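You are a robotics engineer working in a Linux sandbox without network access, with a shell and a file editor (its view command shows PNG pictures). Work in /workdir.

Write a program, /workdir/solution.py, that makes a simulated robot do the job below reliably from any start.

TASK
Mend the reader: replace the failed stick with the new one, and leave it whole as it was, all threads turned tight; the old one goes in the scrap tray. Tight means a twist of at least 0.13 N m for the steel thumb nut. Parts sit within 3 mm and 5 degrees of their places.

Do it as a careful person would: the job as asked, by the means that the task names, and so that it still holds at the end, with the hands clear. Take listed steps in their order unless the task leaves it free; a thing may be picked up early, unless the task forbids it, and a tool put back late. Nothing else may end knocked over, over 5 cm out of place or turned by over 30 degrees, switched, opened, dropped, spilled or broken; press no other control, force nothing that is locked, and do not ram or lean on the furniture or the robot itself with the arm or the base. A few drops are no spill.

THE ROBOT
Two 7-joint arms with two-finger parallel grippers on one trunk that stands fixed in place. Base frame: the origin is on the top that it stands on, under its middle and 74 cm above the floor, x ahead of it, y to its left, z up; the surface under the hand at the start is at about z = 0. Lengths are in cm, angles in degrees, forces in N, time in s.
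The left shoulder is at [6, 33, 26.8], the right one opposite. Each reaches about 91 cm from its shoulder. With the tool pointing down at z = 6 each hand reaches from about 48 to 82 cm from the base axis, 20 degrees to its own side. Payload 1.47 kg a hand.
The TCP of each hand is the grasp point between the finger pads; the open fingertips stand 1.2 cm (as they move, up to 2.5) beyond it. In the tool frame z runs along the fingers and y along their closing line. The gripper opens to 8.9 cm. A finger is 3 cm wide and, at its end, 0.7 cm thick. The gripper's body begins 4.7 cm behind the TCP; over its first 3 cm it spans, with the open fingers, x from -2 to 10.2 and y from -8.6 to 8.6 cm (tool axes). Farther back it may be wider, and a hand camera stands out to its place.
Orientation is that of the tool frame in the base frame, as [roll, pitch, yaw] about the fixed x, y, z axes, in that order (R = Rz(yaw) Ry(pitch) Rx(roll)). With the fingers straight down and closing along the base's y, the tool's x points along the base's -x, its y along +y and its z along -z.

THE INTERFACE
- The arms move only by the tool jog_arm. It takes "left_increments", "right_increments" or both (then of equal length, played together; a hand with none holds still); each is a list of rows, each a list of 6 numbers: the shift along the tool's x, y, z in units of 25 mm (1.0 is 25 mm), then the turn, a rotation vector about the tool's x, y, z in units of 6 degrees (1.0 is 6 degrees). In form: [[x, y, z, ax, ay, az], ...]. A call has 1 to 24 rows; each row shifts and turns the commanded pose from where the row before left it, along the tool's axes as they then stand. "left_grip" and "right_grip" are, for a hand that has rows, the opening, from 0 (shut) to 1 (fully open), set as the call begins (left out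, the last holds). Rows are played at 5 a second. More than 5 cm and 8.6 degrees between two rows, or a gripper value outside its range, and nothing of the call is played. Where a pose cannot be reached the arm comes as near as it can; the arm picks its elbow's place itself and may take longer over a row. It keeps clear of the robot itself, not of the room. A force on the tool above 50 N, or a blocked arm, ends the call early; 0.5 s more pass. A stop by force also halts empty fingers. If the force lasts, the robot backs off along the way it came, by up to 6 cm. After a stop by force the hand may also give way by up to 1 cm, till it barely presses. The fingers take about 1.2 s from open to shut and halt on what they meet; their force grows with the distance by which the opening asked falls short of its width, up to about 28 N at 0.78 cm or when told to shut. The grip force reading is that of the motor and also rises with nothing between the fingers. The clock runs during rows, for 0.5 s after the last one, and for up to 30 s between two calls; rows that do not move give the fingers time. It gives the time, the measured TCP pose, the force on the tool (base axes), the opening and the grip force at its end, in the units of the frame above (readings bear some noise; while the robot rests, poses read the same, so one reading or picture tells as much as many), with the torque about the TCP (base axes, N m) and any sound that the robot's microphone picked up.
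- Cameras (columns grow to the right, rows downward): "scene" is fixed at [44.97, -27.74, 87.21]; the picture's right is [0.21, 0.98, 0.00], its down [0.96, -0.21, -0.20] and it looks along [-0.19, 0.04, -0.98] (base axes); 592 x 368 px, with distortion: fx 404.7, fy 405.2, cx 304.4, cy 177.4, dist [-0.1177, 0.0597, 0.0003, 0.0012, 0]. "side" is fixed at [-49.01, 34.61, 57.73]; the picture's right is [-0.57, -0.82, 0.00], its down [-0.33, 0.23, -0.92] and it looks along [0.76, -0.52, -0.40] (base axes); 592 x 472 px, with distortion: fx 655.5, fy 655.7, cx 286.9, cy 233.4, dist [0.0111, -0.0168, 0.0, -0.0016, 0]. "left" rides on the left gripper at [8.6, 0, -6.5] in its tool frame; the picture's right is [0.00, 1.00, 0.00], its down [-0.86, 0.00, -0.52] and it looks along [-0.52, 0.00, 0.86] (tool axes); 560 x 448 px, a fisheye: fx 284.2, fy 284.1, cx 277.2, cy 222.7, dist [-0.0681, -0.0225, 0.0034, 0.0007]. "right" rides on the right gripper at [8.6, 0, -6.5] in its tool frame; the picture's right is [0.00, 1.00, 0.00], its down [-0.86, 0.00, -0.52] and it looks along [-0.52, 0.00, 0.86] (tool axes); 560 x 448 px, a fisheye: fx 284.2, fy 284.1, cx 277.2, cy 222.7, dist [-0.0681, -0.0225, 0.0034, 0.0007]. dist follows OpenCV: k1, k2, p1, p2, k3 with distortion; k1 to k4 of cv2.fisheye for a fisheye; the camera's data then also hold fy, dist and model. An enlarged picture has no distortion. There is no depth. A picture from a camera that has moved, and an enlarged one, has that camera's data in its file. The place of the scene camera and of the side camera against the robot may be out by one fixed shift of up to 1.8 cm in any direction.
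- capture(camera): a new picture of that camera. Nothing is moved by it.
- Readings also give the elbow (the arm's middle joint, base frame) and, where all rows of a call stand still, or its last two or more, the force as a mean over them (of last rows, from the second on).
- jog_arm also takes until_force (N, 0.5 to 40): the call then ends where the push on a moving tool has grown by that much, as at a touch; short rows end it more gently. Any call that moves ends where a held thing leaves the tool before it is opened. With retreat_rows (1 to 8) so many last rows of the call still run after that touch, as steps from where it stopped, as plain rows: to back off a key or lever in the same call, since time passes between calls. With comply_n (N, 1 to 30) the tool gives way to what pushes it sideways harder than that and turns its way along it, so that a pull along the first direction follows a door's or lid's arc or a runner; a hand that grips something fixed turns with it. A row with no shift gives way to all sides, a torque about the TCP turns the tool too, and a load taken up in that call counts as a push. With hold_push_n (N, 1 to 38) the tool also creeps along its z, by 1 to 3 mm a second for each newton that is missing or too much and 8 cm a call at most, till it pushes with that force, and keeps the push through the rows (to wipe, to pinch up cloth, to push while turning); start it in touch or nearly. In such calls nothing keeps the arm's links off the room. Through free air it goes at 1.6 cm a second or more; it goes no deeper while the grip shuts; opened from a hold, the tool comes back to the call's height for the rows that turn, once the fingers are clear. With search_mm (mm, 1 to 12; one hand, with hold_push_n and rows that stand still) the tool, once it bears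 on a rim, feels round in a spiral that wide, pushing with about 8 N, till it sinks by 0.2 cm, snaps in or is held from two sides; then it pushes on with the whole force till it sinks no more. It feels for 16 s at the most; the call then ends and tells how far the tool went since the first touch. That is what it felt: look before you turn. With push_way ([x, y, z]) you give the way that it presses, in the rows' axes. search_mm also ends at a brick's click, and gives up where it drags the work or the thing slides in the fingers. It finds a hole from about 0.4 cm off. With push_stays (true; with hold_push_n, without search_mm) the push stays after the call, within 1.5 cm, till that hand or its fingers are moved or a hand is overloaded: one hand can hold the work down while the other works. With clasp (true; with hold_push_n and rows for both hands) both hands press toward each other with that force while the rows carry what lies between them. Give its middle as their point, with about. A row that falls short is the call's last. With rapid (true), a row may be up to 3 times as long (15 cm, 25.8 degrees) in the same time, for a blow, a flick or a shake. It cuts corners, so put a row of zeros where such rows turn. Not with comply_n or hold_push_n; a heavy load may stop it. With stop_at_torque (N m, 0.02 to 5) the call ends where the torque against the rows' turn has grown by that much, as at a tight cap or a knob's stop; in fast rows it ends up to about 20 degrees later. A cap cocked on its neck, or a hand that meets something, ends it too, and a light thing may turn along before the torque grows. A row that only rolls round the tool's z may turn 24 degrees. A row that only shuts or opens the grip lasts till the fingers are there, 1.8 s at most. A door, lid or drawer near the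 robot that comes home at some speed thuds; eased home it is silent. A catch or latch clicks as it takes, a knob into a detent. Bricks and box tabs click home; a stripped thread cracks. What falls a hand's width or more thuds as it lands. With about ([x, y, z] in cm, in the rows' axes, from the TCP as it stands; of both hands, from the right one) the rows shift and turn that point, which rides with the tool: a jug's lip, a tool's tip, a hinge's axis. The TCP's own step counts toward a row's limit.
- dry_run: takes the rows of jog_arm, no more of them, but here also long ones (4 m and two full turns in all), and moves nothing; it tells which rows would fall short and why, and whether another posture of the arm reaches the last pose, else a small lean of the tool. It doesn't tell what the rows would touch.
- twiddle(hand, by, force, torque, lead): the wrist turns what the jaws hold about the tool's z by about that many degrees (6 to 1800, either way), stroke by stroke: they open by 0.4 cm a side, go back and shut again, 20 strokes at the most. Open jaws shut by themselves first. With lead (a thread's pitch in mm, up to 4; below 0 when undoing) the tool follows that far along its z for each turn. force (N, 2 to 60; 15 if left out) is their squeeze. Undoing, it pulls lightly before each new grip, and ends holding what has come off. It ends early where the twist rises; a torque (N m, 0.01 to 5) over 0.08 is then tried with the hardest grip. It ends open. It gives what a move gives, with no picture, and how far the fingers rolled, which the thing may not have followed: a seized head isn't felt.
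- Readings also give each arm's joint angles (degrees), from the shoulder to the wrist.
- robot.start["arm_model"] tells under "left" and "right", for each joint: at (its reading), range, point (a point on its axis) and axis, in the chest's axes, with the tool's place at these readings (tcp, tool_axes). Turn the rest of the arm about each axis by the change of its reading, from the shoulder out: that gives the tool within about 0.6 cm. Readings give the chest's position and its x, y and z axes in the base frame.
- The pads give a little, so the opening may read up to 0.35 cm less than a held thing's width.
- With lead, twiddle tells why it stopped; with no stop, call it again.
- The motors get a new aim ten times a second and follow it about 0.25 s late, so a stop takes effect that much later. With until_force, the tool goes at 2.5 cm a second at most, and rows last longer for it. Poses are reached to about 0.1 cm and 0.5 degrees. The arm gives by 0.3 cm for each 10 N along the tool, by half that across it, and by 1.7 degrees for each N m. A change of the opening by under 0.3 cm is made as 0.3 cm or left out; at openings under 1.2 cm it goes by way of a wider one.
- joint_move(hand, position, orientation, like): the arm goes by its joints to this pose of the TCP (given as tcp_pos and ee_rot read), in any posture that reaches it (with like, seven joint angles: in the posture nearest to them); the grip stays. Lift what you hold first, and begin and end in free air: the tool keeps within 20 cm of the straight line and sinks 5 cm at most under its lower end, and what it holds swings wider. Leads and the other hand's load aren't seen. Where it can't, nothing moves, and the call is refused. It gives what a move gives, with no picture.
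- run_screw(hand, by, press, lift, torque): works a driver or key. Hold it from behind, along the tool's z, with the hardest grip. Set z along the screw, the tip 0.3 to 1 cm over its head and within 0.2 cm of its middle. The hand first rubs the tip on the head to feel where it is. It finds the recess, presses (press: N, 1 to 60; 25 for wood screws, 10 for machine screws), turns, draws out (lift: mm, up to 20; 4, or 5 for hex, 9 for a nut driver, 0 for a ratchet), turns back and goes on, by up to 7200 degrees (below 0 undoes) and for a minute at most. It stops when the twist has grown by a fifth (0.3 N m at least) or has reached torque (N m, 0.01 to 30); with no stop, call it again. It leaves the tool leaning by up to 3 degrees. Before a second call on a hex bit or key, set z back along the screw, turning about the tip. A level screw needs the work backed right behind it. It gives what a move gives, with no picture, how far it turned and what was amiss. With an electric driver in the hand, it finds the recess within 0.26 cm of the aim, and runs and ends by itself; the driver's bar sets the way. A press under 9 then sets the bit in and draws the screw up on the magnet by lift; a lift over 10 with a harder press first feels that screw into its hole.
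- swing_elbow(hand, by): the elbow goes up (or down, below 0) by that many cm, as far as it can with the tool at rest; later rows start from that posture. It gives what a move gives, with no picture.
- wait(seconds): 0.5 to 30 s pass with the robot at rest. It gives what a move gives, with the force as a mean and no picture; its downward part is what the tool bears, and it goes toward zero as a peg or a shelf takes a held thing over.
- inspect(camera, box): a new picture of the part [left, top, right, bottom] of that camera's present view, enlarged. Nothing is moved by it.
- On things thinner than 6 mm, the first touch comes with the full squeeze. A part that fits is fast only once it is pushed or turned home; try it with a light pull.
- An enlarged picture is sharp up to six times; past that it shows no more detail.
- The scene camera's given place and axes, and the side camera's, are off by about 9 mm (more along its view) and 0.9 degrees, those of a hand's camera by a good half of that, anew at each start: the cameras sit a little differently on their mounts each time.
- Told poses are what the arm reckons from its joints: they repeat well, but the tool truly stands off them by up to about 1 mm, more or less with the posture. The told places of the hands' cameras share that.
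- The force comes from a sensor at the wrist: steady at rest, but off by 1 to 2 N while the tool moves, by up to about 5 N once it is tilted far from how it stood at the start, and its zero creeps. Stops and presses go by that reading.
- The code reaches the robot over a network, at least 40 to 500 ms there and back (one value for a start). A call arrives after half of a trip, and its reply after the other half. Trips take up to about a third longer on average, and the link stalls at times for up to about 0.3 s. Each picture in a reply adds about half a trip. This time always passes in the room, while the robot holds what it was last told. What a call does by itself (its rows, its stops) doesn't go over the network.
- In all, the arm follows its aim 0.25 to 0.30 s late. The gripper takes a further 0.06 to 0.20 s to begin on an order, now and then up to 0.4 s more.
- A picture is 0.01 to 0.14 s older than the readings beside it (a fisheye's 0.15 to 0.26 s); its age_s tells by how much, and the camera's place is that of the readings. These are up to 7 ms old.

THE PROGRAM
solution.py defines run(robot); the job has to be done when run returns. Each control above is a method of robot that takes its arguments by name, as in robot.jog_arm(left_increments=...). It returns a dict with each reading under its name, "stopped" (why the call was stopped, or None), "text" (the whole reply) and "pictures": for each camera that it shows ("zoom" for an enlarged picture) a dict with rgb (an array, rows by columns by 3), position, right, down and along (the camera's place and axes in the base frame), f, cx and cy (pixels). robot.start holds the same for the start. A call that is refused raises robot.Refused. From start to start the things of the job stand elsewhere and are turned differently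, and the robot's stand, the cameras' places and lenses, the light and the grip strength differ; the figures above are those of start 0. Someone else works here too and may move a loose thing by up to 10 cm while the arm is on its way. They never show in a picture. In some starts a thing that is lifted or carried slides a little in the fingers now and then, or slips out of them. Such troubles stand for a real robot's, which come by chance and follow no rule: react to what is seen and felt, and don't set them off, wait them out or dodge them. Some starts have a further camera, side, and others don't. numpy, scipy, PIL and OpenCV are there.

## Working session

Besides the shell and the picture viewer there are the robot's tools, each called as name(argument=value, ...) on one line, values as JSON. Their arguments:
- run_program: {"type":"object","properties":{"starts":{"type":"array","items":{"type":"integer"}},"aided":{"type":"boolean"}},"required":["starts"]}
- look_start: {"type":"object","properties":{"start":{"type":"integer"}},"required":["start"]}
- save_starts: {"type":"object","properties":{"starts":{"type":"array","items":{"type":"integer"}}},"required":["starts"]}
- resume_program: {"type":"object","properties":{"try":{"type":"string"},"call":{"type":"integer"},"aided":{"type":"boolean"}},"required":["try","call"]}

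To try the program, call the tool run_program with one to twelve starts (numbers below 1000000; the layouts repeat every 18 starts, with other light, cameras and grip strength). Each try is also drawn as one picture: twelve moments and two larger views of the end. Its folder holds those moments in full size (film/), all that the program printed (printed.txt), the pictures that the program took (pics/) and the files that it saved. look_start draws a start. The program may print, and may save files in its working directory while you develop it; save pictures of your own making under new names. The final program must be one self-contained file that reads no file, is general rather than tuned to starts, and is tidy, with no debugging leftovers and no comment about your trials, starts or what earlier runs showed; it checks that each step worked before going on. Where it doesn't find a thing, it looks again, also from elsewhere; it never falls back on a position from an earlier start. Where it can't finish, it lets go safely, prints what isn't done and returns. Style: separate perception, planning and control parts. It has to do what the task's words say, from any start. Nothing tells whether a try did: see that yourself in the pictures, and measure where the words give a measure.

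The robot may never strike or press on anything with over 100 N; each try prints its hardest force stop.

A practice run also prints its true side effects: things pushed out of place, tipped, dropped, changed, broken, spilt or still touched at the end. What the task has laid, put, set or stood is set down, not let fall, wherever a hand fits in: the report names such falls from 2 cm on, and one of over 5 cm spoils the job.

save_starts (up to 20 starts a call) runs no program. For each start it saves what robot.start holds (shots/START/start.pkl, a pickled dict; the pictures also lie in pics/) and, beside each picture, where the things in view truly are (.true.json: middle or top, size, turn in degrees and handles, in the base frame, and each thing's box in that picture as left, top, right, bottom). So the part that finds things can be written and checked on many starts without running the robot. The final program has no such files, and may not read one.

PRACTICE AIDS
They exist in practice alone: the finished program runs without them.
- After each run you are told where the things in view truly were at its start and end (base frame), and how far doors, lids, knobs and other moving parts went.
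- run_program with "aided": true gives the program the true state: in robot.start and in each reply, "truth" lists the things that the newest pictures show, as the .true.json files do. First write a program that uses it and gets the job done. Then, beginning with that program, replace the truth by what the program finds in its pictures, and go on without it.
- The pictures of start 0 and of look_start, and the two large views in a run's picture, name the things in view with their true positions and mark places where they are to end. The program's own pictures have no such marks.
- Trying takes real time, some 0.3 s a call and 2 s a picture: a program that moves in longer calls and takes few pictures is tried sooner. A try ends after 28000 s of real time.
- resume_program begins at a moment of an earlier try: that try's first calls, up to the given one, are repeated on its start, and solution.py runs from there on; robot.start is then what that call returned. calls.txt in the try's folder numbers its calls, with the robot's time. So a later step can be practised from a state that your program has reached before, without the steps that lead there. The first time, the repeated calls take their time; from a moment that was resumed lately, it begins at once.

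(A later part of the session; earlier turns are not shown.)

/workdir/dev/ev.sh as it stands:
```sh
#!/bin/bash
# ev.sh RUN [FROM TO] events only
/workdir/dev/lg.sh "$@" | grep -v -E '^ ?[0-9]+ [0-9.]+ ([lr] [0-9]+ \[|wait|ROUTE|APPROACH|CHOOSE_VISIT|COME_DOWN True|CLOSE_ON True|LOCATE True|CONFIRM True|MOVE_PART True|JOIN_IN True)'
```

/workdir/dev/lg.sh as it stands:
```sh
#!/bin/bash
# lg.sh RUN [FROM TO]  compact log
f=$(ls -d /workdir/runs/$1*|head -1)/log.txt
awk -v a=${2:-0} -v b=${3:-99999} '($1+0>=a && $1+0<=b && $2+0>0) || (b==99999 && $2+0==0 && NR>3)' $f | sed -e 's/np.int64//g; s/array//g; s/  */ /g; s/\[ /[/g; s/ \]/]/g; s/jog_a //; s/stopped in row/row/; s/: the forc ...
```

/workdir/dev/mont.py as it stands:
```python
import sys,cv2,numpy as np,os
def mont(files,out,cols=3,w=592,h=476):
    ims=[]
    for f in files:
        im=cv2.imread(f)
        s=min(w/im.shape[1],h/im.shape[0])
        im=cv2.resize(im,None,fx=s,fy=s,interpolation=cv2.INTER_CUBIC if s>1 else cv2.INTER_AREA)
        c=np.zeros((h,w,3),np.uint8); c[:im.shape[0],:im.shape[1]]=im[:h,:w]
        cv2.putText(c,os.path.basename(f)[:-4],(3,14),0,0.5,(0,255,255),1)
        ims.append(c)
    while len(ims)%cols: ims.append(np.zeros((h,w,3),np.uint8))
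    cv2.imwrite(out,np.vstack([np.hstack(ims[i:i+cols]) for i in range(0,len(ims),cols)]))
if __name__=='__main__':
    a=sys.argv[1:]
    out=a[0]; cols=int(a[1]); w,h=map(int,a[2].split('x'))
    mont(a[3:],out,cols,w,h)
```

```bash
cd /workdir && dev/lg.sh 033_start26 528 543 | cut -c1-260 | head -40; echo; dev/lg.sh 033_start27 170 198 | cut -c1-260 | head -60
```

```text
 528 972.5 l 5 [0.09 0.02 -4.5 0 0 0] -> [35.96, -20.88, 7.75] [179.7, -1.3, -75.7] F [-0.3, 0.0, -0.7] T [-0.01, -0.04, -0.01] w 3.2 
 529 972.5 RATE tray left 0.72 [36.03 -21.23 0] yaw 104.2 moved [-0.02 0 0 0 0 -0.25] ERR [0.23 -0.13 0] yaw 0.2 tilt 0
 531 972.5 RATE tray left 0.78 [36.02 -21.21 0] yaw 104.3 moved [0.58 -0.15 0 0 0 0.26] ERR [0.22 -0.11 0] yaw 0.3 tilt 0
 531 972.5 LOCATE True
 532 972.5 REFIT old stick on tray True rating 0.95 moved [0.01 0.02 -0.01 0 -0.26 -0.03] ERR [-0.1 -0.01 -0.01] yaw 0.2 tilt 90
 532 972.5 CONFIRM True cpu 1.0
 532 972.5 MOVE_PART True cpu 2.5
 532 972.5 ===== 11 lay the new stick in
 532 972.5 CHOOSE_VISIT ('left', (0))
 533 976.2 l 1 [0 0 0 0 0 0] grip=3.2 -> [35.97, -20.88, 7.73] [179.7, -1.2, -75.7] F [-0.3, 0.0, -0.6] T [-0.01, -0.04, -0.01] w 3.2 
 533 976.2 ROUTE ('left', ([21.81, -29.55, 7.18]), 'top 7.7 cost 1.2')
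 533 976.2 APPROACH (([79., 0., -3., 98., 0., 82., 1.]), '0.0')
 534 978.7 l 11 [4.83 15.88 0.69 0.31 -1.22 -0.64] -> [23.04, -29.0, 7.18] [-179.7, -0.2, -75.0] F [-0.6, 0.0, -0.6] T [0.0, -0.09, -0.01] w 3.2 q [40 58 55 78 -49 68 24] 
 534 978.7 ROUTE ('left', ([21.81, -29.55, 7.18]), 'top 7.2 cost 0.7')
 534 978.7 APPROACH (([75., 0., 1., 98., -0., 82., 1.]), '0.0')
 534 978.7 ROUTE ('left', ([18.72, -13.28, 34.]), 'top 34.0 cost 4.9')
 535 981.1 l 17 [-16.25 0.03 -26.85 -0.3 -0.2 0] -> [21.47, -23.41, 16.67] [-179.8, -0.3, -75.1] F [-0.3, -0.2, -0.5] T [0.0, -0.06, -0.02] w 3.2 q [27 44 66 92 -42 72 25] 
 536 983.5 joint l 1 [0 0 0 0 0 0] -> [17.74, -13.54, 34.04] [-179.8, 0.1, -75.0] F [-0.5, 0.0, -0.7] T [0.0, -0.08, -0.02] w 3.2 q [69 0 7 98 0 82 1] 
 536 983.5 ROUTE ('left', ([21.81, -29.55, 7.18]), 'top 34.0 cost 4.5')
 537 985.9 l 17 [16.54 0.27 26.82 -0.06 0.03 0.02] -> [19.43, -20.24, 22.76] [179.9, 0.0, -75.0] F [0.0, 0.0, -0.4] T [-0.02, 0.0, -0.02] w 3.2 q [73 15 3 98 -1 67 2] 
 537 985.9 ROUTE ('left', ([21.81, -29.55, 7.18]), 'top 22.8 cost 0.0')
 537 985.9 APPROACH (([78., 0., -3., 98., 0., 82., 1.]), '0.0')
 537 985.9 ROUTE ('left', ([17.74, -13.54, 34.]), 'top 34.0 cost 3.4')
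 538 989.1 l 11 [-6.91 -0.09 -11.24 0.1 0 0] -> [17.74, -13.51, 34.04] [179.9, 0.0, -74.9] F [-0.5, -0.2, -0.9] T [0.02, -0.08, -0.01] w 3.2 q [71 0 4 98 0 82 1] 
 539 990.1 joint l 1 [0 0 0 0 0 0] -> [17.74, -13.52, 34.04] [179.9, 0.0, -74.9] F [-0.5, -0.2, -0.9] T [0.02, -0.07, -0.01] w 3.2 q [71 0 4 98 0 82 1] 
 539 990.1 ROUTE ('left', ([21.81, -29.55, 7.18]), 'top 34.0 cost 4.4')
 540 992.6 l 17 [16.52 0.21 26.84 0.03 0 0.05] -> [19.43, -20.34, 22.75] [179.9, 0.0, -74.9] F [-0.5, 0.0, -0.6] T [-0.01, -0.08, -0.01] w 3.2 q [76 15 0 98 0 67 1] 
 540 992.6 FAIL in move_part the left arm finds no way there
 540 992.6 PRINT Could not lay the new stick in: the left arm finds no way there.
 540 992.6 Traceback (most recent call last):
 541 993.8 l 2 [0 0 0 0 0 0] -> [19.42, -20.31, 22.75] [179.9, 0.0, -75.0] F [-0.5, 0.1, -0.6] T [-0.02, -0.08, -0.01] w 3.2 
 542 994.9 l 1 [0 0 0 0 0 0] grip=4.4 -> [19.42, -20.31, 22.74] [179.9, 0.0, -74.9] F [-0.5, 0.0, -0.6] T [-0.01, -0.08, -0.01] w 4.4 
 543 996.1 l 9 [-0.02 0 -7.99 0 0 -0.02] -> [19.41, -20.24, 23.74] [179.9, 0.0, -74.9] F [-0.5, -0.2, -0.9] T [0.02, -0.09, -0.02] w 4.4 q [76 15 0 97 0 68 1] 
 543 996.1 PRINT Not done: lay the new stick in; push the new stick home; push the plug in; put the heat sink on; put the hood on; put the first nut on; tighten the first nut; put the second nut on; tighten the second nut; check t

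 170 367.6 l 1 [0 0 0 0 0 0] grip=3.2 -> [26.98, -19.21, 5.76] [179.6, -0.1, -28.7] F [0.3, -0.4, -0.4] T [0.05, 0.05, 0.01] w 3.2 
 171 369.6 l 5 [0.01 0.02 -4.5 0 0 0] -> [26.93, -19.21, 10.25] [179.6, -0.1, -28.7] F [-0.1, -0.2, -0.4] T [0.01, 0.01, 0.01] w 3.2 
 171 369.6 ===== 2 put the first nut aside
 171 369.6 CHOOSE_VISIT ('left', (1))
 172 371.4 l 1 [0 0 0 0 0 0] grip=3.2 -> [26.93, -19.21, 10.23] [179.6, -0.1, -28.7] F [0.0, -0.1, -0.5] T [0.0, 0.02, 0.01] w 3.2 
 172 371.4 ROUTE ('left', ([26.95, -19.2 , 10.72]), 'top 10.7 cost 0.0')
 172 371.4 APPROACH (([68., 0., 0., 98., -0., 82., 16.]), '0.0')
 173 374.4 l 9 [-0.01 -0.01 -0.48 0.37 -0.21 23.34] -> [26.92, -19.2, 10.65] [-179.9, 0.1, -51.7] F [0.2, -0.5, -0.4] T [0.07, 0.04, 0.0] w 3.2 
 174 374.4 RATE reader left 0.70 [22.04 -12.93 0.03] yaw 127.9 moved [-0.04 0.02 0.03 0.11 0.01 -0.05] ERR [-0.06 -0.02 -0.02] yaw -0.1 tilt 0
 176 374.4 RATE reader left 0.23 [33.32 -2.96 -0.03] yaw 82.9 moved [-0.04 0.41 -0.03 -0.01 0.01 2.94] ERR [11.22 9.94 -0.08] yaw -45.1 tilt 0
 177 374.4 RATE reader left 0.24 [26.72 -18.94 0.06] yaw 127.2 moved [-0.16 -0.11 0.06 -0.02 0.04 -4.78] ERR [4.62 -6.04 0.01] yaw -0.8 tilt 0
 178 374.4 RATE reader left 0.71 [22.05 -12.93 0.02] yaw 127.9 moved [-0.12 0.43 0.02 0.07 0 3.91] ERR [-0.05 -0.03 -0.03] yaw -0.1 tilt 0
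 178 374.4 LOCATE True cpu 1.3
 179 381.3 l 6 [0.04 0 2.05 -0.11 0.04 0.17] force=6 -> [26.94, -19.24, 8.67] [-179.9, 0.2, -52.1] F [-0.1, -0.2, -0.4] T [0.02, 0.01, 0.01] w 3.2 
 180 383.9 l 8 [0.01 -0.01 2.41 -0.05 0.06 0] force=5 -> [26.97, -19.22, 6.27] [-179.9, 0.2, -52.1] F [0.0, -0.1, -0.3] T [-0.01, 0.01, 0.0] w 3.2 
 180 383.9 COME_DOWN True
 181 385.8 l 1 [0 0 0 0 0 0] grip=1.1 -> [26.97, -19.24, 6.29] [-179.9, 0.2, -52.1] F [0.0, -0.3, -0.1] T [0.02, 0.02, 0.0] w 2.2 
 181 385.8 CLOSE_ON True
 182 388.8 l 10 [0 0 -2.23 0.08 -0.1 0.01] force=9 -> [26.98, -19.24, 8.5] [-179.9, 0.2, -52.1] F [-0.1, -0.3, -0.5] T [0.03, 0.0, 0.01] w 2.2 
 182 388.8 ROUTE ('left', ([6.53, -11.89, 5.87]), 'top 8.9 cost 5.1')
 182 388.8 APPROACH (([89., -6., 0., 105., 0., 81., 37.]), '0.2')
 183 391.9 l 24 [-18.35 11.6 2.67 -0.1 0.01 -0.08] -> [18.46, -17.5, 8.94] [-179.9, 0.1, -52.2] F [0.2, -0.3, -0.8] T [0.04, 0.05, 0.0] w 2.2 q [65 20 12 115 -6 45 28] 
 183 391.9 ROUTE ('left', ([6.53, -11.89, 5.87]), 'top 8.9 cost 1.9')
 183 391.9 APPROACH (([88., -6., 1., 105., 0., 81., 37.]), '0.2')
 183 391.9 ROUTE ('left', ([17.5 , -13.61, 34.]), 'top 34.0 cost 0.5')
 184 394.0 l 23 [-3.68 -1.65 -25.06 -0.1 0.1 0] -> [18.48, -17.21, 10.82] [-179.9, 0.2, -52.1] F [0.4, 0.0, -0.5] T [-0.01, 0.07, 0.0] w 2.2 q [64 18 13 115 -5 48 28] 
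 185 394.0 REFUSED joint_move it found no way there; nothing moved
 185 394.0 APPROACH (([75., 0., 2., 98., -0., 82., 24.]), '0.5')
 186 396.4 joint l 1 [0 0 0 0 0 0] -> [17.5, -13.63, 34.04] [-179.9, -0.1, -52.1] F [0.3, -0.2, -0.2] T [0.02, 0.06, 0.01] w 2.2 q [68 0 8 98 0 82 24] 
 187 396.4 REFUSED joint_move it found no way there; nothing moved
 187 396.4 ROUTE ('left', ([6.53, -11.89, 34.]), 'top 34.0 cost 15.2')
 188 399.3 l 13 [-8.1 7.59 0 -0.03 -0.03 -0.15] -> [13.51, -13.26, 34.01] [-179.9, 0.0, -52.2] F [0.3, 0.1, -0.5] T [-0.02, 0.06, 0.01] w 2.2 q [70 -2 11 101 0 81 28] 
 189 399.3 REFUSED joint_move it found no way there; nothing moved
 189 399.3 ROUTE ('left', ([6.53, -11.89, 5.87]), 'top 34.0 cost 4.4')
 190 401.5 l 23 [-5.32 4.69 28.14 -0.1 -0.19 -0.18] -> [13.54, -13.29, 33.8] [-179.9, 0.0, -52.1] F [0.3, -0.1, -0.7] T [0.01, 0.05, 0.01] w 2.2 q [70 -2 11 101 0 81 28] 
 190 401.5 ROUTE ('left', ([6.53, -11.89, 5.87]), 'top 33.8 cost 4.2')
 190 401.5 APPROACH (([90., -6., -1., 105., -0., 81., 37.]), '0.2')
 190 401.5 ROUTE ('left', ([13.54, -13.29, 34.]), 'top 34.0 cost 1.5')
 191 403.9 l 6 [0 0 -0.2 -0.1 0 0] -> [13.55, -13.28, 33.81] [-179.9, 0.0, -52.1] F [0.3, -0.1, -0.6] T [0.01, 0.05, 0.01] w 2.2 
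 192 403.9 REFUSED joint_move it found no way there; nothing moved
 192 403.9 APPROACH (([81., -2., -0., 101., -0., 81., 29.]), '1.5')
 193 405.8 joint l 1 [0 0 0 0 0 0] -> [13.53, -13.28, 34.01] [-179.9, 0.0, -52.1] F [0.1, -0.1, -0.5] T [0.0, 0.04, 0.0] w 2.2 q [70 -2 11 101 0 81 28] 
 194 405.8 REFUSED joint_move it found no way there; nothing moved
 194 405.8 ROUTE ('left', ([6.53, -11.89, 34.]), 'top 34.0 cost 15.2')
 195 407.9 l 11 [-5.4 4.67 0 -0.03 0 -0.08] -> [13.53, -13.29, 34.01] [-179.9, 0.0, -52.1] F [0.1, -0.2, -0.4] T [0.02, 0.03, 0.0] w 2.2 q [70 -2 11 101 0 81 28] 
 196 407.9 REFUSED joint_move it found no way there; nothing moved
 196 407.9 ROUTE ('left', ([6.53, -11.89, 5.87]), 'top 34.0 cost 4.4')
 197 410.1 l 23 [-5.36 4.68 28.14 -0.1 -0.19 -0.08] -> [13.52, -13.28, 33.89] [-179.9, 0.0, -52.1] F [0.4, 0.1, -0.4] T [-0.03, 0.07, 0.0] w 2.2 q [70 -2 11 101 0 81 28] 
 197 410.1 FAIL in move_part the left arm finds no way there
 197 410.1 PRINT Could not put the first nut aside: the left arm finds no way there.
 197 410.1 Traceback (most recent call last):
 197 410.1 ROUTE ('left', ([6.55, -11.93, 5.87]), 'top 33.9 cost 4.3')
 197 410.1 APPROACH (([90., -6., -1., 105., -0., 81., 37.]), '0.2')
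 198 412.1 l 23 [-5.3 4.7 28.02 -0.1 -0.19 -0.01] -> [13.52, -13.27, 33.89] [-179.9, 0.0, -52.1] F [0.4, 0.0, -0.3] T [-0.01, 0.08, 0.0] w 2.2 q [70 -2 11 101 0 81 28] 
 198 412.1 ROUTE ('left', ([6.55, -11.93, 5.87]), 'top 33.9 cost 4.3')
 198 412.1 APPROACH (([88., -6., 2., 105., 0., 81., 37.]), '0.2')
 198 412.1 ROUTE ('left', ([13.52, -13.27, 34.]), 'top 34.0 cost 1.5')
```

View /workdir/runs/033_start34/film.png

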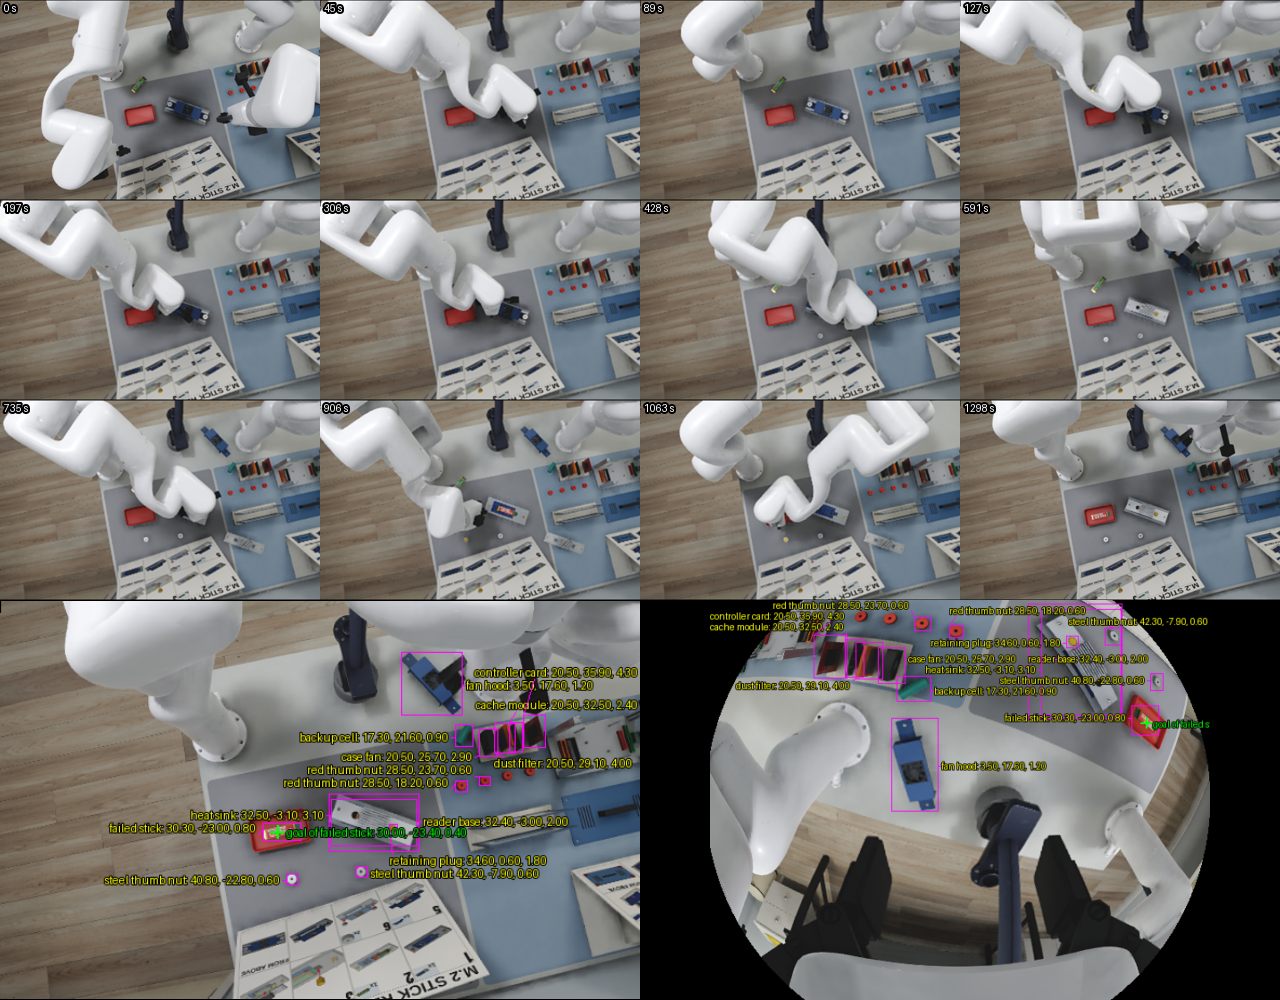

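```bash
cd /workdir && dev/ev.sh 033_start34 318 410 | cut -c1-250
```

```text
 318 547.9 REFIT second nut on None True rating 0.97 moved [0.15 0.04 0 0.01 -0.02 0] ERR [0.03 0.02 -0.05] yaw 86.6 tilt 0
 318 547.9 ===== 5 take the hood off
 321 553.9 RATE reader right 0.97 [32.46 -2.87 0.02] yaw 58.6 moved [0.01 -0.01 0.02 0.07 -0.03 -0.02] ERR [0.06 0.12 -0.03] yaw -0.4 tilt 0
 328 570.1 FAIL in move_part the hood slipped out of the fingers
 328 570.1 PRINT Trouble: the hood slipped out of the fingers; looking for it.
 331 574.0 SEARCH_FALLEN hood [9.41 15.93] [([10.71, 15.73, 0]), ([9.21, 14.53, 0]), ([12.81, 17.53, 3.2]), ([13.41, 18.73, 5.])] [{'name': 'fan hood', 'centre': [10.9, 15.7, 2.1], 'size': [18.0, 4.8, 2.4], 'yaw': -148.0, 'tilt': 
 332 574.0 FALLEN hood right 1 0.95 [11.04 15.92 0.94] yaw 32.0 lean 5.9 moved [0.38 -0.02 0.94 -0.06 -5.93 -0.04] ERR [0.04 0.16 0.03] yaw -0.0 tilt 6
 333 574.0 FALLEN hood right 1 0.95 [11.04 15.92 0.94] yaw 32.0 lean 5.9 moved [2.28 0.2 0.94 0.14 -5.92 -0.04] ERR [0.04 0.15 0.03] yaw -0.0 tilt 6
 334 574.0 FALLEN hood right 1 0.96 [11.04 15.94 0.89] yaw 31.9 lean 5.8 moved [-2.31 -0.58 -2.31 0.23 -5.83 3.86] ERR [0.03 0.17 -0.02] yaw -0.1 tilt 6
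 335 574.0 FALLEN hood right 1 0.66 [11.8 17.02 3.41] yaw 34.8 lean 17.3 moved [-2.34 -0.28 -1.59 -6.54 -15.99 -6.03] ERR [0.55 1.23 2.45] yaw 2.8 tilt 6
 337 583.2 FALLEN hood right 2 0.95 [11.07 15.89 0.94] yaw 32.0 lean 6.0 moved [0.01 -0.06 0.05 0.01 -0.18 0.18] ERR [0.06 0.12 0.03] yaw 0.0 tilt 6 cpu 1.0
 337 583.2 FIND_FALLEN hood cpu 4.5
 340 590.7 FALLEN hood right 3 0.95 [11.07 15.88 0.93] yaw 32.0 lean 6.0 moved [0 -0.01 -0.01 -0.02 0.02 -0.03] ERR [0.07 0.12 0.02] yaw 0.0 tilt 6 cpu 1.4
 349 620.0 REFIT hood on right True rating 0.91 moved [-0.01 -0.02 -0.03 0.04 0.08 0.12] ERR [0.11 0.04 -0.01] yaw -0.6 tilt 0
 352 624.6 SET_DOWN False
 353 625.8 MOVE_PART False cpu 3.3
 358 645.4 REFIT hood on right True rating 0.92 moved [0.02 0.01 0.03 -0.02 -0.51 -0.07] ERR [-0.01 0.06 0.09] yaw -0.3 tilt 0
 362 652.6 SET_DOWN True
 365 655.5 REFIT hood on None True rating 0.99 moved [0.02 -0.06 0.01 -0.03 -0.05 -0.01] ERR [0 -0.01 0.01] yaw -0.4 tilt 0
 365 655.5 ===== 6 take the heat sink off
 369 667.3 RATE reader right 0.90 [32.47 -2.9 0.01] yaw 58.6 moved [-0.02 -0.03 0.01 0.25 -0.08 0.02] ERR [0.07 0.09 -0.04] yaw -0.4 tilt 0
 376 679.7 FAIL in move_part the heat sink slipped out of the fingers
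 376 679.7 PRINT Trouble: the heat sink slipped out of the fingers; looking for it.
 379 683.4 SEARCH_FALLEN heat sink [33.26 -2.04] [([32.46, -2.84, 2.2]), ([44.16, -13.04, 3.2]), ([43.26, -8.54, 5.]), ([43.56, -4.04, 2.2])] [{'name': 'heat sink', 'centre': [32.4, -3.0, 3.1], 'size': [18.0, 4.4, 1.7], 'yaw': -12
 380 683.4 FALLEN heat sink right 1 0.98 [32.39 -2.9 2.22] yaw 58.7 lean 1.3 moved [-0.09 0.03 0.02 1.31 -0.16 -1.31] ERR [0.01 0.09 -0.04] yaw -0.3 tilt 0
 381 683.4 FALLEN heat sink right 1 0.33 [44.38 -13.63 2.7] yaw 97.4 lean 15.1 moved [-0.6 -0.15 -0.5 -13.7 -6.25 0.66] ERR [11.79 -10.74 0.42] yaw 38.4 tilt 0
 382 683.4 FALLEN heat sink right 1 0.23 [43.32 -9.22 4.85] yaw 89.5 lean 25.0 moved [-0.68 0.01 -0.15 -13.18 21.27 -3.74] ERR [10.71 -5.93 2.52] yaw 30.5 tilt 0
 383 683.4 FALLEN heat sink right 1 0.32 [44.94 -14.03 0.83] yaw 98.6 lean 17.1 moved [-10.07 -0.33 -1.37 -13.33 -10.77 1.38] ERR [12.37 -11.21 -1.46] yaw 39.6 tilt 0
 385 691.1 FALLEN heat sink right 2 0.79 [32.41 -2.9 2.26] yaw 58.7 lean 0.3 moved [0.01 -0.01 0.04 -1.14 -0.06 0.04] ERR [0.01 0.1 0.01] yaw -0.3 tilt 0 cpu 1.2
 385 691.1 FIND_FALLEN heat sink cpu 4.3
 388 698.6 FALLEN heat sink right 3 0.78 [32.4 -2.9 2.26] yaw 58.7 lean 0.3 moved [0 0 0 0.01 -0.01 -0.01] ERR [0 0.1 0.01] yaw -0.3 tilt 0 cpu 1.6
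 395 716.0 REFIT heat sink on right True rating 0.99 moved [0 0 -0.05 0 0.15 -0.03] ERR [0.04 0.04 0.04] yaw 0.3 tilt 0
 399 722.5 SET_DOWN True
 402 725.4 REFIT heat sink on None True rating 0.99 moved [0.02 -0.04 0 0 -0.05 -0.27] ERR [0.02 0.09 -0.05] yaw 0.3 tilt 0
 402 725.4 ===== 7 look into the reader
 404 729.9 RATE reader right 0.90 [32.44 -2.91 0] yaw -121.4 moved [-0.02 0.02 0 0.17 -0.14 -179.97] ERR [0.04 0.09 -0.05] yaw -0.4 tilt 0
 404 729.9 LOCATE MOVED
 405 729.9 RATE reader right 0.91 [32.43 -2.91 0.02] yaw -121.3 moved [0.01 -0.01 0.02 0.08 0.1 0.02] ERR [0.03 0.08 -0.03] yaw -0.3 tilt 0
 405 729.9 ===== 8 pull the plug
 405 729.9 CHOOSE_PAIR ('right', 200, 5) cpu 2.3
 409 744.5 RATE reader right 0.92 [32.48 -2.91 0.01] yaw -121.4 moved [-0.03 0.04 0.01 -0.02 0.18 -0.08] ERR [0.08 0.09 -0.04] yaw -0.4 tilt 0
```

```bash
cd /workdir && dev/lg.sh 033_start34 321 330 | cut -c1-330; dev/lg.sh 033_start34 345 362 | cut -c1-260; dev/lg.sh 033_start34 372 378 | cut -c1-260;  grep -n "" runs/033_start34/calls.txt | sed -n 326,331p | cut -c1-300; python3 dev/mont.py dev/m.png 3 560x448 runs/033_start34/o_0332.jpg runs/033_start34/o_0337.jpg runs/033_start34/floor.png
```

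```text
 321 553.9 RATE reader right 0.97 [32.46 -2.87 0.02] yaw 58.6 moved [0.01 -0.01 0.02 0.07 -0.03 -0.02] ERR [0.06 0.12 -0.03] yaw -0.4 tilt 0
 321 553.9 LOCATE True
 322 556.0 r 6 [0 0.01 2.13 -0.03 0.05 0.05] force=6 -> [32.48, -2.87, 8.44] [-179.8, 0.0, 58.7] F [0.4, -0.2, -0.1] T [0.04, 0.06, 0.0] w 6.2 
 323 558.4 r 8 [-0.01 0 2.41 -0.04 0.01 0.03] force=5 -> [32.55, -2.85, 5.98] [-179.8, 0.1, 58.7] F [0.2, -0.2, -0.1] T [0.04, 0.03, -0.01] w 6.2 
 323 558.4 COME_DOWN True
 324 559.8 r 1 [0 0 0 0 0 0] grip=3.8 -> [32.55, -2.86, 6.0] [-179.8, 0.0, 58.7] F [0.2, -0.6, 0.6] T [0.03, 0.05, -0.01] w 4.79 
 324 559.8 CLOSE_ON True
 325 562.4 r 10 [0.03 0.03 -2.2 0.06 0.01 -0.05] force=9 -> [32.5, -2.86, 8.21] [-179.8, 0.1, 58.7] F [0.4, -0.2, -0.7] T [0.05, 0.05, 0.0] w 4.79 
 325 562.4 ROUTE ('right', ([3.5 , 17.66, 6.38]), 'top 8.3 cost 0.3')
 325 562.4 APPROACH (([85., 0., 8., 98., -0., 81., 64.]), '0.0')
 326 567.6 r 24 [-4.1 -30.89 -0.06 -0.15 0.05 27.58] -> [9.45, 15.96, 8.32] [-179.9, -0.1, 33.4] F [0.4, -0.3, -0.2] T [0.05, 0.04, 0.0] w 3.8 q [93 16 -8 123 3 41 50] STOP row 23 (right hand): the held thing left the tool; the co
 327 568.9 wait ([0.0, -1.2, 1.1], [0.19, -0.01, -0.01]) ([0.2, -0.2, -0.2], [0.03, 0.02, 0.0]) 
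 328 570.1 r 1 [0 0 0 0 0 0] grip=6.2 -> [9.46, 15.96, 8.32] [-179.9, -0.1, 33.4] F [0.3, -0.3, -0.3] T [0.05, 0.02, -0.01] w 6.2 
 328 570.1 FAIL in move_part the hood slipped out of the fingers
 328 570.1 PRINT Trouble: the hood slipped out of the fingers; looking for it.
 329 571.7 r 5 [0.01 0 -4.68 0 0 0] -> [9.46, 15.92, 13.02] [-179.9, -0.1, 33.4] F [0.3, -0.3, -0.2] T [0.05, 0.04, -0.01] w 6.2 
 329 571.7 CHOOSE_VISIT ('right', (1))
 329 571.7 ROUTE ('right', ([9.41, 15.93, 16.]), 'top 16.0 cost 0.0')
 329 571.7 APPROACH (([86., 0., 0., 98., -0., 81., 41.]), '0.0')
 330 574.0 r 7 [-0.04 -0.02 -2.99 -0.09 -0.11 -11.6] -> [9.41, 15.91, 15.99] [-179.9, -0.1, 45.0] F [0.3, -0.2, -0.3] T [0.04, 0.03, 0.0] w 6.2 
 345 606.1 r 24 [-15.62 -5.95 -7.22 7.01 1.46 79.68] -> [25.45, 7.9, 14.72] [179.8, 4.5, 131.7] F [0.2, -0.2, -0.9] T [0.03, 0.02, -0.01] w 4.79 q [67 4 -1 126 -5 52 -62] 
 346 611.7 r 24 [-12.85 12.71 0.8 5.71 1.89 100.87] -> [37.5, -7.12, 14.79] [179.7, 2.1, 30.6] F [0.3, 0.1, -0.6] T [-0.01, 0.02, 0.01] w 4.79 q [51 -4 -12 135 -1 51 10] 
 347 617.1 r 24 [7.91 14.27 -0.12 2.19 1.95 101.01] -> [41.12, -24.06, 14.77] [-179.9, 0.4, -70.2] F [0.4, -0.2, -0.8] T [0.03, 0.05, 0.01] w 4.79 q [35 -15 -20 146 -6 48 89] 
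 348 620.0 r 11 [3.25 0.9 8.68 0.02 0.41 21.05] -> [40.89, -27.47, 6.11] [-179.9, -0.2, -91.7] F [0.4, -0.1, -0.8] T [0.03, 0.05, 0.0] w 4.79 q [32 -4 -23 153 -3 30 103] 
 349 620.0 REFIT hood on right True rating 0.91 moved [-0.01 -0.02 -0.03 0.04 0.08 0.12] ERR [0.11 0.04 -0.01] yaw -0.6 tilt 0
 350 621.2 r 2 [-0.06 -0.02 -0.02 -0.07 -0.08 0.06] -> [40.9, -27.37, 6.15] [-179.9, -0.2, -91.7] F [0.3, -0.1, -0.8] T [0.03, 0.04, 0.0] w 4.79 
 351 623.4 r 8 [0 -0.01 2.6 -0.02 -0.03 -0.05] force=5 -> [40.96, -27.36, 4.06] [-179.9, -0.1, -91.6] F [-0.1, -0.2, 0.4] T [0.09, 0.04, 0.02] w 4.79 STOP row 8 (right hand) touch
 352 624.6 wait ([0.0, -1.3, 1.0], [0.2, -0.01, -0.01]) ([0.0, 0.0, 0.0], [0.07, 0.03, 0.02]) 
 352 624.6 SET_DOWN False
 353 625.8 r 3 [0 0 -2.5 0 0 0] -> [40.96, -27.36, 6.64] [-179.9, -0.2, -91.7] F [0.3, -0.2, -0.7] T [0.03, 0.04, 0.0] w 4.79 
 353 625.8 MOVE_PART False cpu 3.3
 353 625.8 ROUTE ('right', ([3.43, 17.64, 6.02]), 'top 14.4 cost 1.5')
 353 625.8 APPROACH (([85., 0., 8., 98., -0., 81., -116.]), '0.0')
 354 631.5 r 24 [-12.24 -7.58 -7.88 0.24 -0.08 -79.14] -> [39.73, -12.57, 14.41] [-179.8, -0.3, -12.5] F [0.3, -0.3, -0.6] T [0.05, 0.03, 0.0] w 4.79 q [46 -8 -14 140 -3 47 46] 
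 355 637.0 r 24 [1.7 -19.71 0.03 0.26 -0.16 -100.06] -> [28.83, 5.24, 14.39] [-179.8, 0.0, 87.4] F [0.0, -0.3, -1.0] T [0.03, 0.0, 0.0] w 4.79 q [60 2 0 130 0 49 -28] 
 356 642.5 r 24 [21.34 -5.5 0.05 0.21 -0.12 -100.06] -> [8.51, 16.59, 14.51] [-179.8, -0.4, -172.3] F [0.5, -0.3, -0.9] T [0.04, 0.06, 0.0] w 4.79 q [75 11 12 118 -2 52 -99] 
 357 645.4 r 11 [4.57 2.43 8.43 0.04 -0.02 -20.85] -> [3.37, 17.57, 6.08] [-179.7, -0.3, -151.4] F [0.2, -0.2, -0.7] T [0.04, 0.01, 0.0] w 4.79 q [80 22 14 119 -7 40 -110] 
 358 645.4 REFIT hood on right True rating 0.92 moved [0.02 0.01 0.03 -0.02 -0.51 -0.07] ERR [-0.01 0.06 0.09] yaw -0.3 tilt 0
 359 646.6 r 2 [-0.04 0 -0.04 -0.11 0.37 -0.04] -> [3.42, 17.57, 6.13] [-180.0, -0.7, -151.4] F [0.3, -0.2, -0.9] T [0.03, 0.04, 0.0] w 4.79 
 360 648.9 r 8 [-0.05 0.01 2.61 0.01 -0.02 0.02] force=5 -> [3.49, 17.61, 3.49] [-180.0, -0.7, -151.4] F [0.4, -0.2, -0.7] T [0.03, 0.05, 0.0] w 4.79 
 361 651.4 r 11 [0 0.01 0.9 0.01 -0.02 0.02] force=3.5 -> [3.49, 17.72, 3.03] [180.0, -0.5, -151.4] F [0.4, -0.4, 0.8] T [0.11, -0.07, -0.01] w 4.79 STOP row 10 (right hand) touch
 362 652.6 wait ([0.0, -1.0, 1.0], [0.16, -0.02, -0.01]) ([0.2, 0.0, 0.3], [0.07, -0.05, 0.01]) 
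 362 652.6 SET_DOWN True
 372 672.9 r 1 [0 0 0 0 0 0] grip=3.4 -> [32.48, -2.92, 4.8] [-179.8, 0.0, 58.5] F [0.5, 0.1, -0.1] T [-0.03, 0.06, 0.0] w 4.39 
 372 672.9 CLOSE_ON True
 373 675.5 r 10 [0 -0.01 -2.2 -0.02 -0.04 0.06] force=9 -> [32.52, -2.93, 7.02] [-179.8, 0.0, 58.5] F [0.3, 0.0, -1.7] T [0.0, 0.03, 0.0] w 4.39 
 373 675.5 ROUTE ('right', ([51.46, 19.13, 5.59]), 'top 9.3 cost 0.1')
 373 675.5 APPROACH (([48., 0., 1., 98., -0., 81., -10]), '0.1')
 374 677.1 r 24 [25.12 4.1 -2.27 -0.18 -0.07 -0.08] -> [33.27, -2.05, 9.14] [-179.8, 0.1, 58.5] F [0.1, -0.2, -0.4] T [0.04, 0.01, 0.01] w 3.37 q [58 2 -9 139 1 38 -11] STOP row 5 (right hand): the held thing left the tool; the co
 375 678.3 wait ([0.3, -0.8, 1.0], [0.14, 0.03, -0.02]) ([0.1, -0.1, -0.4], [0.02, 0.01, 0.0]) 
 376 679.7 r 1 [0 0 0 0 0 0] grip=6.0 -> [33.27, -2.05, 9.13] [-179.8, 0.0, 58.5] F [0.2, -0.1, -0.3] T [0.02, 0.02, 0.0] w 5.97 
 376 679.7 FAIL in move_part the heat sink slipped out of the fingers
 376 679.7 PRINT Trouble: the heat sink slipped out of the fingers; looking for it.
 377 681.2 r 4 [0 -0.01 -3.86 0 0.07 0] -> [33.3, -2.07, 13.03] [-179.8, 0.0, 58.5] F [0.2, -0.2, -0.4] T [0.03, 0.02, 0.0] w 5.97 
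 377 681.2 CHOOSE_VISIT ('right', (1))
 377 681.2 ROUTE ('right', ([33.26, -2.04, 16.]), 'top 16.0 cost 0.0')
 377 681.2 APPROACH (([52., -13., -3., 112., -1., 81., 4.]), '0.0')
 378 683.4 r 7 [0 -0.03 -2.99 -0.2 0.02 13.5] -> [33.28, -2.03, 16.0] [-180.0, 0.2, 44.8] F [0.3, -0.1, -0.7] T [0.02, 0.03, 0.0] w 5.97 
326:326 567.6 s jog_arm
327:327 568.9 s wait
328:328 570.1 s jog_arm
329:329 571.7 s jog_arm
330:330 574.0 s jog_arm
331:331 574.1 s capture
```

View /workdir/dev/m.png

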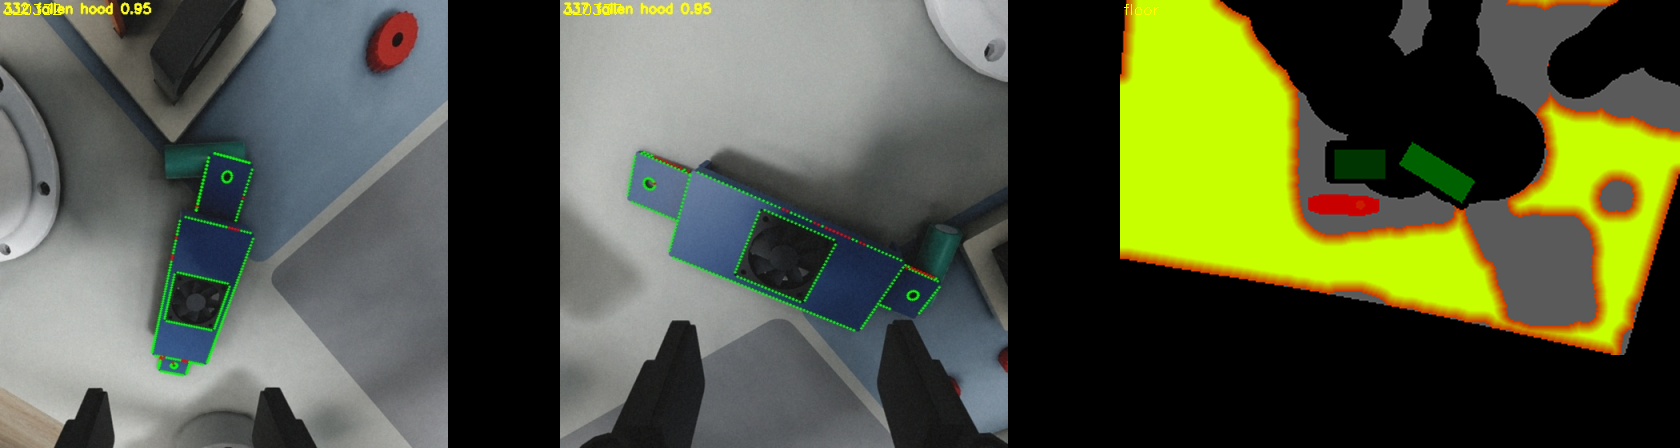

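```bash
cd /workdir && dev/ev.sh 033_start24 0 40 | cut -c1-200; echo; dev/ev.sh 033_start35 0 60 | cut -c1-200
```

```text
 2 7.1 joint l 1 [0 0 0 0 0 0] -> [-22.64, 49.46, 34.02] [179.9, 0.0, 150.0] F [-0.3, -0.3, -0.2] T [0.02, -0.03, 0.0] w 8.88 q [-146 -29 -3 126 -1 83 1] 
 4 14.5 joint r 1 [0 0 0 0 0 0] -> [-22.59, -49.46, 34.03] [179.9, 0.1, -149.9] F [0.1, 0.3, 0.1] T [-0.03, 0.01, 0.0] w 8.88 q [-145 -29 -4 125 -2 83 2] 
 6 14.5 RATE reader None 0.85 [19.91 6.01 0] yaw 126.4 moved [-0.06 -0.1 0 0 0 -1.57] ERR [1.81 0.21 -0.05] yaw 1.4 tilt 0
 6 14.5 DISCOVER reader cpu 2.1
 8 22.8 joint r 1 [0 0 0 0 0 0] -> [19.96, 6.01, 34.0] [179.8, -0.1, 10.3] F [-0.3, 0.2, -0.2] T [-0.02, -0.05, 0.01] w 8.88 q [67 -12 3 112 0 81 60] 
 11 25.9 RATE reader right 0.38 [18.47 5.09 0.08] yaw 125.5 moved [-0.27 0.01 0.08 -0.35 0.02 -2.46] ERR [0.36 -0.71 0.03] yaw 0.5 tilt 0
 12 25.9 RATE reader right 0.30 [18.98 4.36 0.05] yaw 125.5 moved [0.75 0.13 0.05 -0.33 0 1.52] ERR [0.87 -1.44 0] yaw 0.5 tilt 0
 13 25.9 RATE reader right 0.19 [22.78 -0.97 0.04] yaw 125.4 moved [-0.13 -0.23 0.04 -0.07 -0.02 1.44] ERR [4.68 -6.77 -0.01] yaw 0.4 tilt 0
 15 25.9 RATE reader right 0.39 [18.48 5.1 0.12] yaw 125.5 moved [-0.25 -0.14 0.12 -0.31 0.01 -2.5] ERR [0.37 -0.71 0.07] yaw 0.5 tilt 0
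 16 25.9 RATE reader right 0.27 [19.29 3.95 0.09] yaw 125.5 moved [0.27 -0.03 0.09 -0.31 0.03 1.51] ERR [1.18 -1.85 0.04] yaw 0.5 tilt 0
 17 25.9 RATE reader right 0.20 [22.77 -0.97 0.01] yaw 125.4 moved [0.19 -0.52 0.01 -0.07 -0.04 5.43] ERR [4.67 -6.77 -0.04] yaw 0.4 tilt 0
 20 31.6 RATE reader right 0.41 [18.45 5.09 0.1] yaw 125.5 moved [-0.24 -0.11 0.1 -0.3 0.01 -2.5] ERR [0.34 -0.71 0.05] yaw 0.5 tilt 0
 21 31.6 RATE reader right 0.28 [19.26 3.95 0.09] yaw 125.5 moved [0.28 0 0.09 -0.26 0.01 1.51] ERR [1.15 -1.86 0.04] yaw 0.5 tilt 0
 22 31.6 RATE reader right 0.21 [22.83 -1.07 0.07] yaw 125.5 moved [0.07 -0.52 0.07 -0.07 -0.02 5.45] ERR [4.73 -6.87 0.02] yaw 0.5 tilt 0
 25 35.4 RATE reader right 0.43 [18.48 5.02 0.16] yaw 125.5 moved [-0.32 -0.09 0.16 -0.13 0.05 -2.5] ERR [0.37 -0.79 0.11] yaw 0.5 tilt 0
 26 35.4 RATE reader right 0.27 [18.94 4.36 0.08] yaw 125.5 moved [0.8 0.03 0.08 -0.16 0 1.5] ERR [0.83 -1.44 0.03] yaw 0.5 tilt 0
 27 35.4 RATE reader right 0.22 [22.81 -1.1 0.04] yaw 125.4 moved [-0.06 -0.07 0.04 -0.13 -0.02 1.35] ERR [4.7 -6.9 -0.01] yaw 0.4 tilt 0
 29 45.2 joint r 1 [0 0 0 0 0 0] -> [-22.55, -49.46, 33.98] [-179.8, 0.0, -149.8] F [0.1, 0.1, -0.2] T [-0.01, 0.02, 0.0] w 8.88 q [-143 -29 -6 126 -3 83 2] 
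 31 45.2 RATE reader None 0.83 [19.92 6.02 0] yaw 126.4 moved [0.02 -0.14 0 0 0 -1.57] ERR [1.82 0.22 -0.05] yaw 1.4 tilt 0
 31 45.2 DISCOVER reader cpu 1.7
 31 45.2 FIND reader cpu 5.8
 32 52.8 joint r 1 [0 0 0 0 0 0] -> [19.9, 6.09, 34.01] [-179.9, -0.1, 10.4] F [-0.5, 0.2, 0.0] T [-0.03, -0.07, 0.0] w 8.88 q [68 -12 2 112 0 81 60] 
 35 55.8 RATE reader right 0.47 [18.31 5.33 0.13] yaw 125.5 moved [0.26 -0.17 0.13 -0.27 -0.14 1.5] ERR [0.2 -0.48 0.08] yaw 0.5 tilt 0
 36 55.8 RATE reader right 0.23 [17.52 6.42 0.1] yaw 125.5 moved [-0.31 -0.28 0.1 -0.31 0.02 1.51] ERR [-0.59 0.61 0.05] yaw 0.5 tilt 0
 37 55.8 RATE reader right 0.17 [22.85 -1.08 0.06] yaw 125.4 moved [-0.27 -0.22 0.06 -0.08 -0.04 1.42] ERR [4.75 -6.88 0.01] yaw 0.4 tilt 0
 39 55.8 RATE reader right 0.37 [18.48 5.08 0.12] yaw 125.5 moved [-0.28 -0.12 0.12 -0.31 0 -2.53] ERR [0.37 -0.73 0.07] yaw 0.5 tilt 0
 40 55.8 RATE reader right 0.29 [19.28 3.93 0.08] yaw 125.4 moved [0.25 -0.01 0.08 -0.3 0.01 1.44] ERR [1.18 -1.87 0.03] yaw 0.4 tilt 0

 2 7.1 joint l 1 [0 0 0 0 0 0] -> [-22.56, 49.44, 33.99] [179.8, 0.1, 150.2] F [0.0, 0.0, -0.2] T [-0.02, 0.0, 0.0] w 8.88 q [-150 -29 0 126 0 83 0] 
 4 14.9 joint r 1 [0 0 0 0 0 0] -> [-22.59, -49.52, 34.0] [179.9, 0.1, -150.2] F [0.4, 0.0, -0.1] T [0.0, 0.06, 0.0] w 8.88 q [-146 -29 -3 125 -2 83 2] 
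 6 14.9 RATE reader None 0.54 [33.95 -6.76 0] yaw 110.0 moved [-0.16 0.01 0 0 0 -2.01] ERR [-2.85 -1.36 -0.05] yaw -1.0 tilt 0
 7 14.9 RATE reader None 0.34 [33.61 -5.77 0] yaw 109.8 moved [-1.02 0.01 0 0 0 1.78] ERR [-3.19 -0.37 -0.05] yaw -1.2 tilt 0
 8 14.9 RATE reader None 0.19 [31.36 0.47 0] yaw 109.7 moved [0.2 0.08 0 0 0 1.73] ERR [-5.44 5.87 -0.05] yaw -1.3 tilt 0
 9 22.9 joint r 1 [0 0 0 0 0 0] -> [33.93, -6.7, 33.97] [-179.7, 0.1, 135.3] F [0.3, 0.5, -0.2] T [-0.06, 0.04, -0.01] w 8.88 q [39 -18 4 117 1 82 -93] 
 12 25.4 RATE reader right 0.90 [36.95 -4.81 -0.23] yaw 110.3 moved [0.02 -0.34 -0.23 -0.15 -0.32 -1.69] ERR [0.15 0.57 -0.28] yaw -0.7 tilt 0
 12 25.4 DISCOVER reader cpu 4.0
 17 37.2 RATE reader right 0.94 [37.09 -5.88 -0.24] yaw 110.3 moved [-0.04 0.08 -0.24 -0.27 0.35 -1.74] ERR [0.28 -0.47 -0.29] yaw -0.7 tilt 0
 27 56.0 MOUNT 5 [-0.27 0.26 -0.08 -0.35 -0.21 -0.39] miss 0.17 [36.89 -5.4 0] 110.55 ERR [0.08 -0.01 -0.05] yaw -0.5 tilt 0
 29 65.4 joint r 1 [0 0 0 0 0 0] -> [-22.57, -49.47, 34.04] [179.9, -0.2, -150.0] F [-0.3, 0.1, -0.1] T [-0.01, -0.04, 0.0] w 8.88 q [-145 -29 -4 126 -2 83 2] 
 30 71.1 joint l 1 [0 0 0 0 0 0] -> [36.04, -4.44, 34.0] [-179.9, -0.1, -111.2] F [0.0, 0.2, -0.4] T [-0.02, 0.0, 0.0] w 8.88 q [30 0 22 98 0 81 -60] 
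 33 74.2 RATE reader left 0.46 [37.14 -4.87 -0.05] yaw 110.8 moved [0.29 -0.17 -0.05 -0.32 0.01 -1.24] ERR [0.33 0.52 -0.1] yaw -0.2 tilt 0
 34 74.2 RATE reader left 0.27 [37.65 -6.25 0.02] yaw 110.8 moved [0.69 -0.3 0.02 -0.29 -0.02 -5.22] ERR [0.84 -0.86 -0.03] yaw -0.2 tilt 0
 35 74.2 RATE reader left 0.26 [39.89 -12.13 -0.06] yaw 110.8 moved [0.07 0.19 -0.06 -0.07 0.01 -5.25] ERR [3.09 -6.73 -0.11] yaw -0.2 tilt 0
 37 74.2 RATE reader left 0.45 [37.15 -4.88 -0.15] yaw 110.7 moved [0.33 -0.31 -0.15 -0.26 -0.05 -1.28] ERR [0.35 0.52 -0.2] yaw -0.3 tilt 0
 38 74.2 RATE reader left 0.26 [37.68 -6.29 -0.07] yaw 110.8 moved [0.69 -0.43 -0.07 -0.27 0.02 -5.23] ERR [0.87 -0.89 -0.12] yaw -0.2 tilt 0
 39 74.2 RATE reader left 0.32 [36.7 -3.71 -0.07] yaw 110.7 moved [-0.29 -0.23 -0.07 -0.27 -0.04 2.74] ERR [-0.11 1.69 -0.12] yaw -0.3 tilt 0
 42 80.1 RATE reader left 0.47 [37.2 -4.89 -0.13] yaw 110.7 moved [0.3 -0.35 -0.13 -0.29 -0.09 -1.26] ERR [0.39 0.5 -0.18] yaw -0.3 tilt 0
 43 80.1 RATE reader left 0.31 [37.64 -6.08 -0.04] yaw 110.8 moved [0.89 -0.49 -0.04 -0.31 0.01 -5.23] ERR [0.83 -0.69 -0.09] yaw -0.2 tilt 0
 44 80.1 RATE reader left 0.29 [36.68 -3.57 -0.04] yaw 110.7 moved [-0.15 -0.26 -0.04 -0.29 -0.01 2.74] ERR [-0.13 1.83 -0.09] yaw -0.3 tilt 0
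 47 84.2 RATE reader left 0.66 [37.27 -4.99 -0.4] yaw 110.7 moved [0.29 -0.1 -0.4 -0.18 -0.08 -1.35] ERR [0.47 0.4 -0.45] yaw -0.3 tilt 0
 48 84.2 RATE reader left 0.26 [37.85 -6.58 -0.13] yaw 110.7 moved [0.49 -0.19 -0.13 -0.19 -0.01 -5.28] ERR [1.05 -1.18 -0.18] yaw -0.3 tilt 0
 49 84.2 RATE reader left 0.23 [36.74 -3.63 -0.11] yaw 110.7 moved [-0.14 0 -0.11 -0.21 -0.01 2.69] ERR [-0.07 1.76 -0.16] yaw -0.3 tilt 0
 49 84.2 FIND reader cpu 4.2
 52 89.4 RATE reader left 0.46 [37.2 -4.84 -0.06] yaw 110.8 moved [0.23 -0.12 -0.06 -0.33 0.01 -1.24] ERR [0.39 0.56 -0.11] yaw -0.2 tilt 0
 53 89.4 RATE reader left 0.30 [37.72 -6.24 0] yaw 110.8 moved [0.61 -0.24 0 -0.3 0 -5.21] ERR [0.91 -0.84 -0.05] yaw -0.2 tilt 0
 54 89.4 RATE reader left 0.26 [39.94 -12.1 -0.04] yaw 110.8 moved [0.01 0.25 -0.04 -0.08 0.02 -5.2] ERR [3.14 -6.7 -0.09] yaw -0.2 tilt 0
 56 89.4 RATE reader left 0.47 [37.18 -4.83 0] yaw 110.8 moved [0.29 -0.24 0 -0.34 -0.01 -1.21] ERR [0.37 0.56 -0.05] yaw -0.2 tilt 0
 57 89.4 RATE reader left 0.28 [37.86 -6.61 -0.03] yaw 110.8 moved [0.26 -0.33 -0.03 -0.29 -0.03 -5.23] ERR [1.05 -1.22 -0.08] yaw -0.2 tilt 0
 58 89.4 RATE reader left 0.26 [39.94 -12.1 -0.02] yaw 110.8 moved [-0.22 0.26 -0.02 -0.06 0.01 -5.21] ERR [3.14 -6.7 -0.07] yaw -0.2 tilt 0
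```

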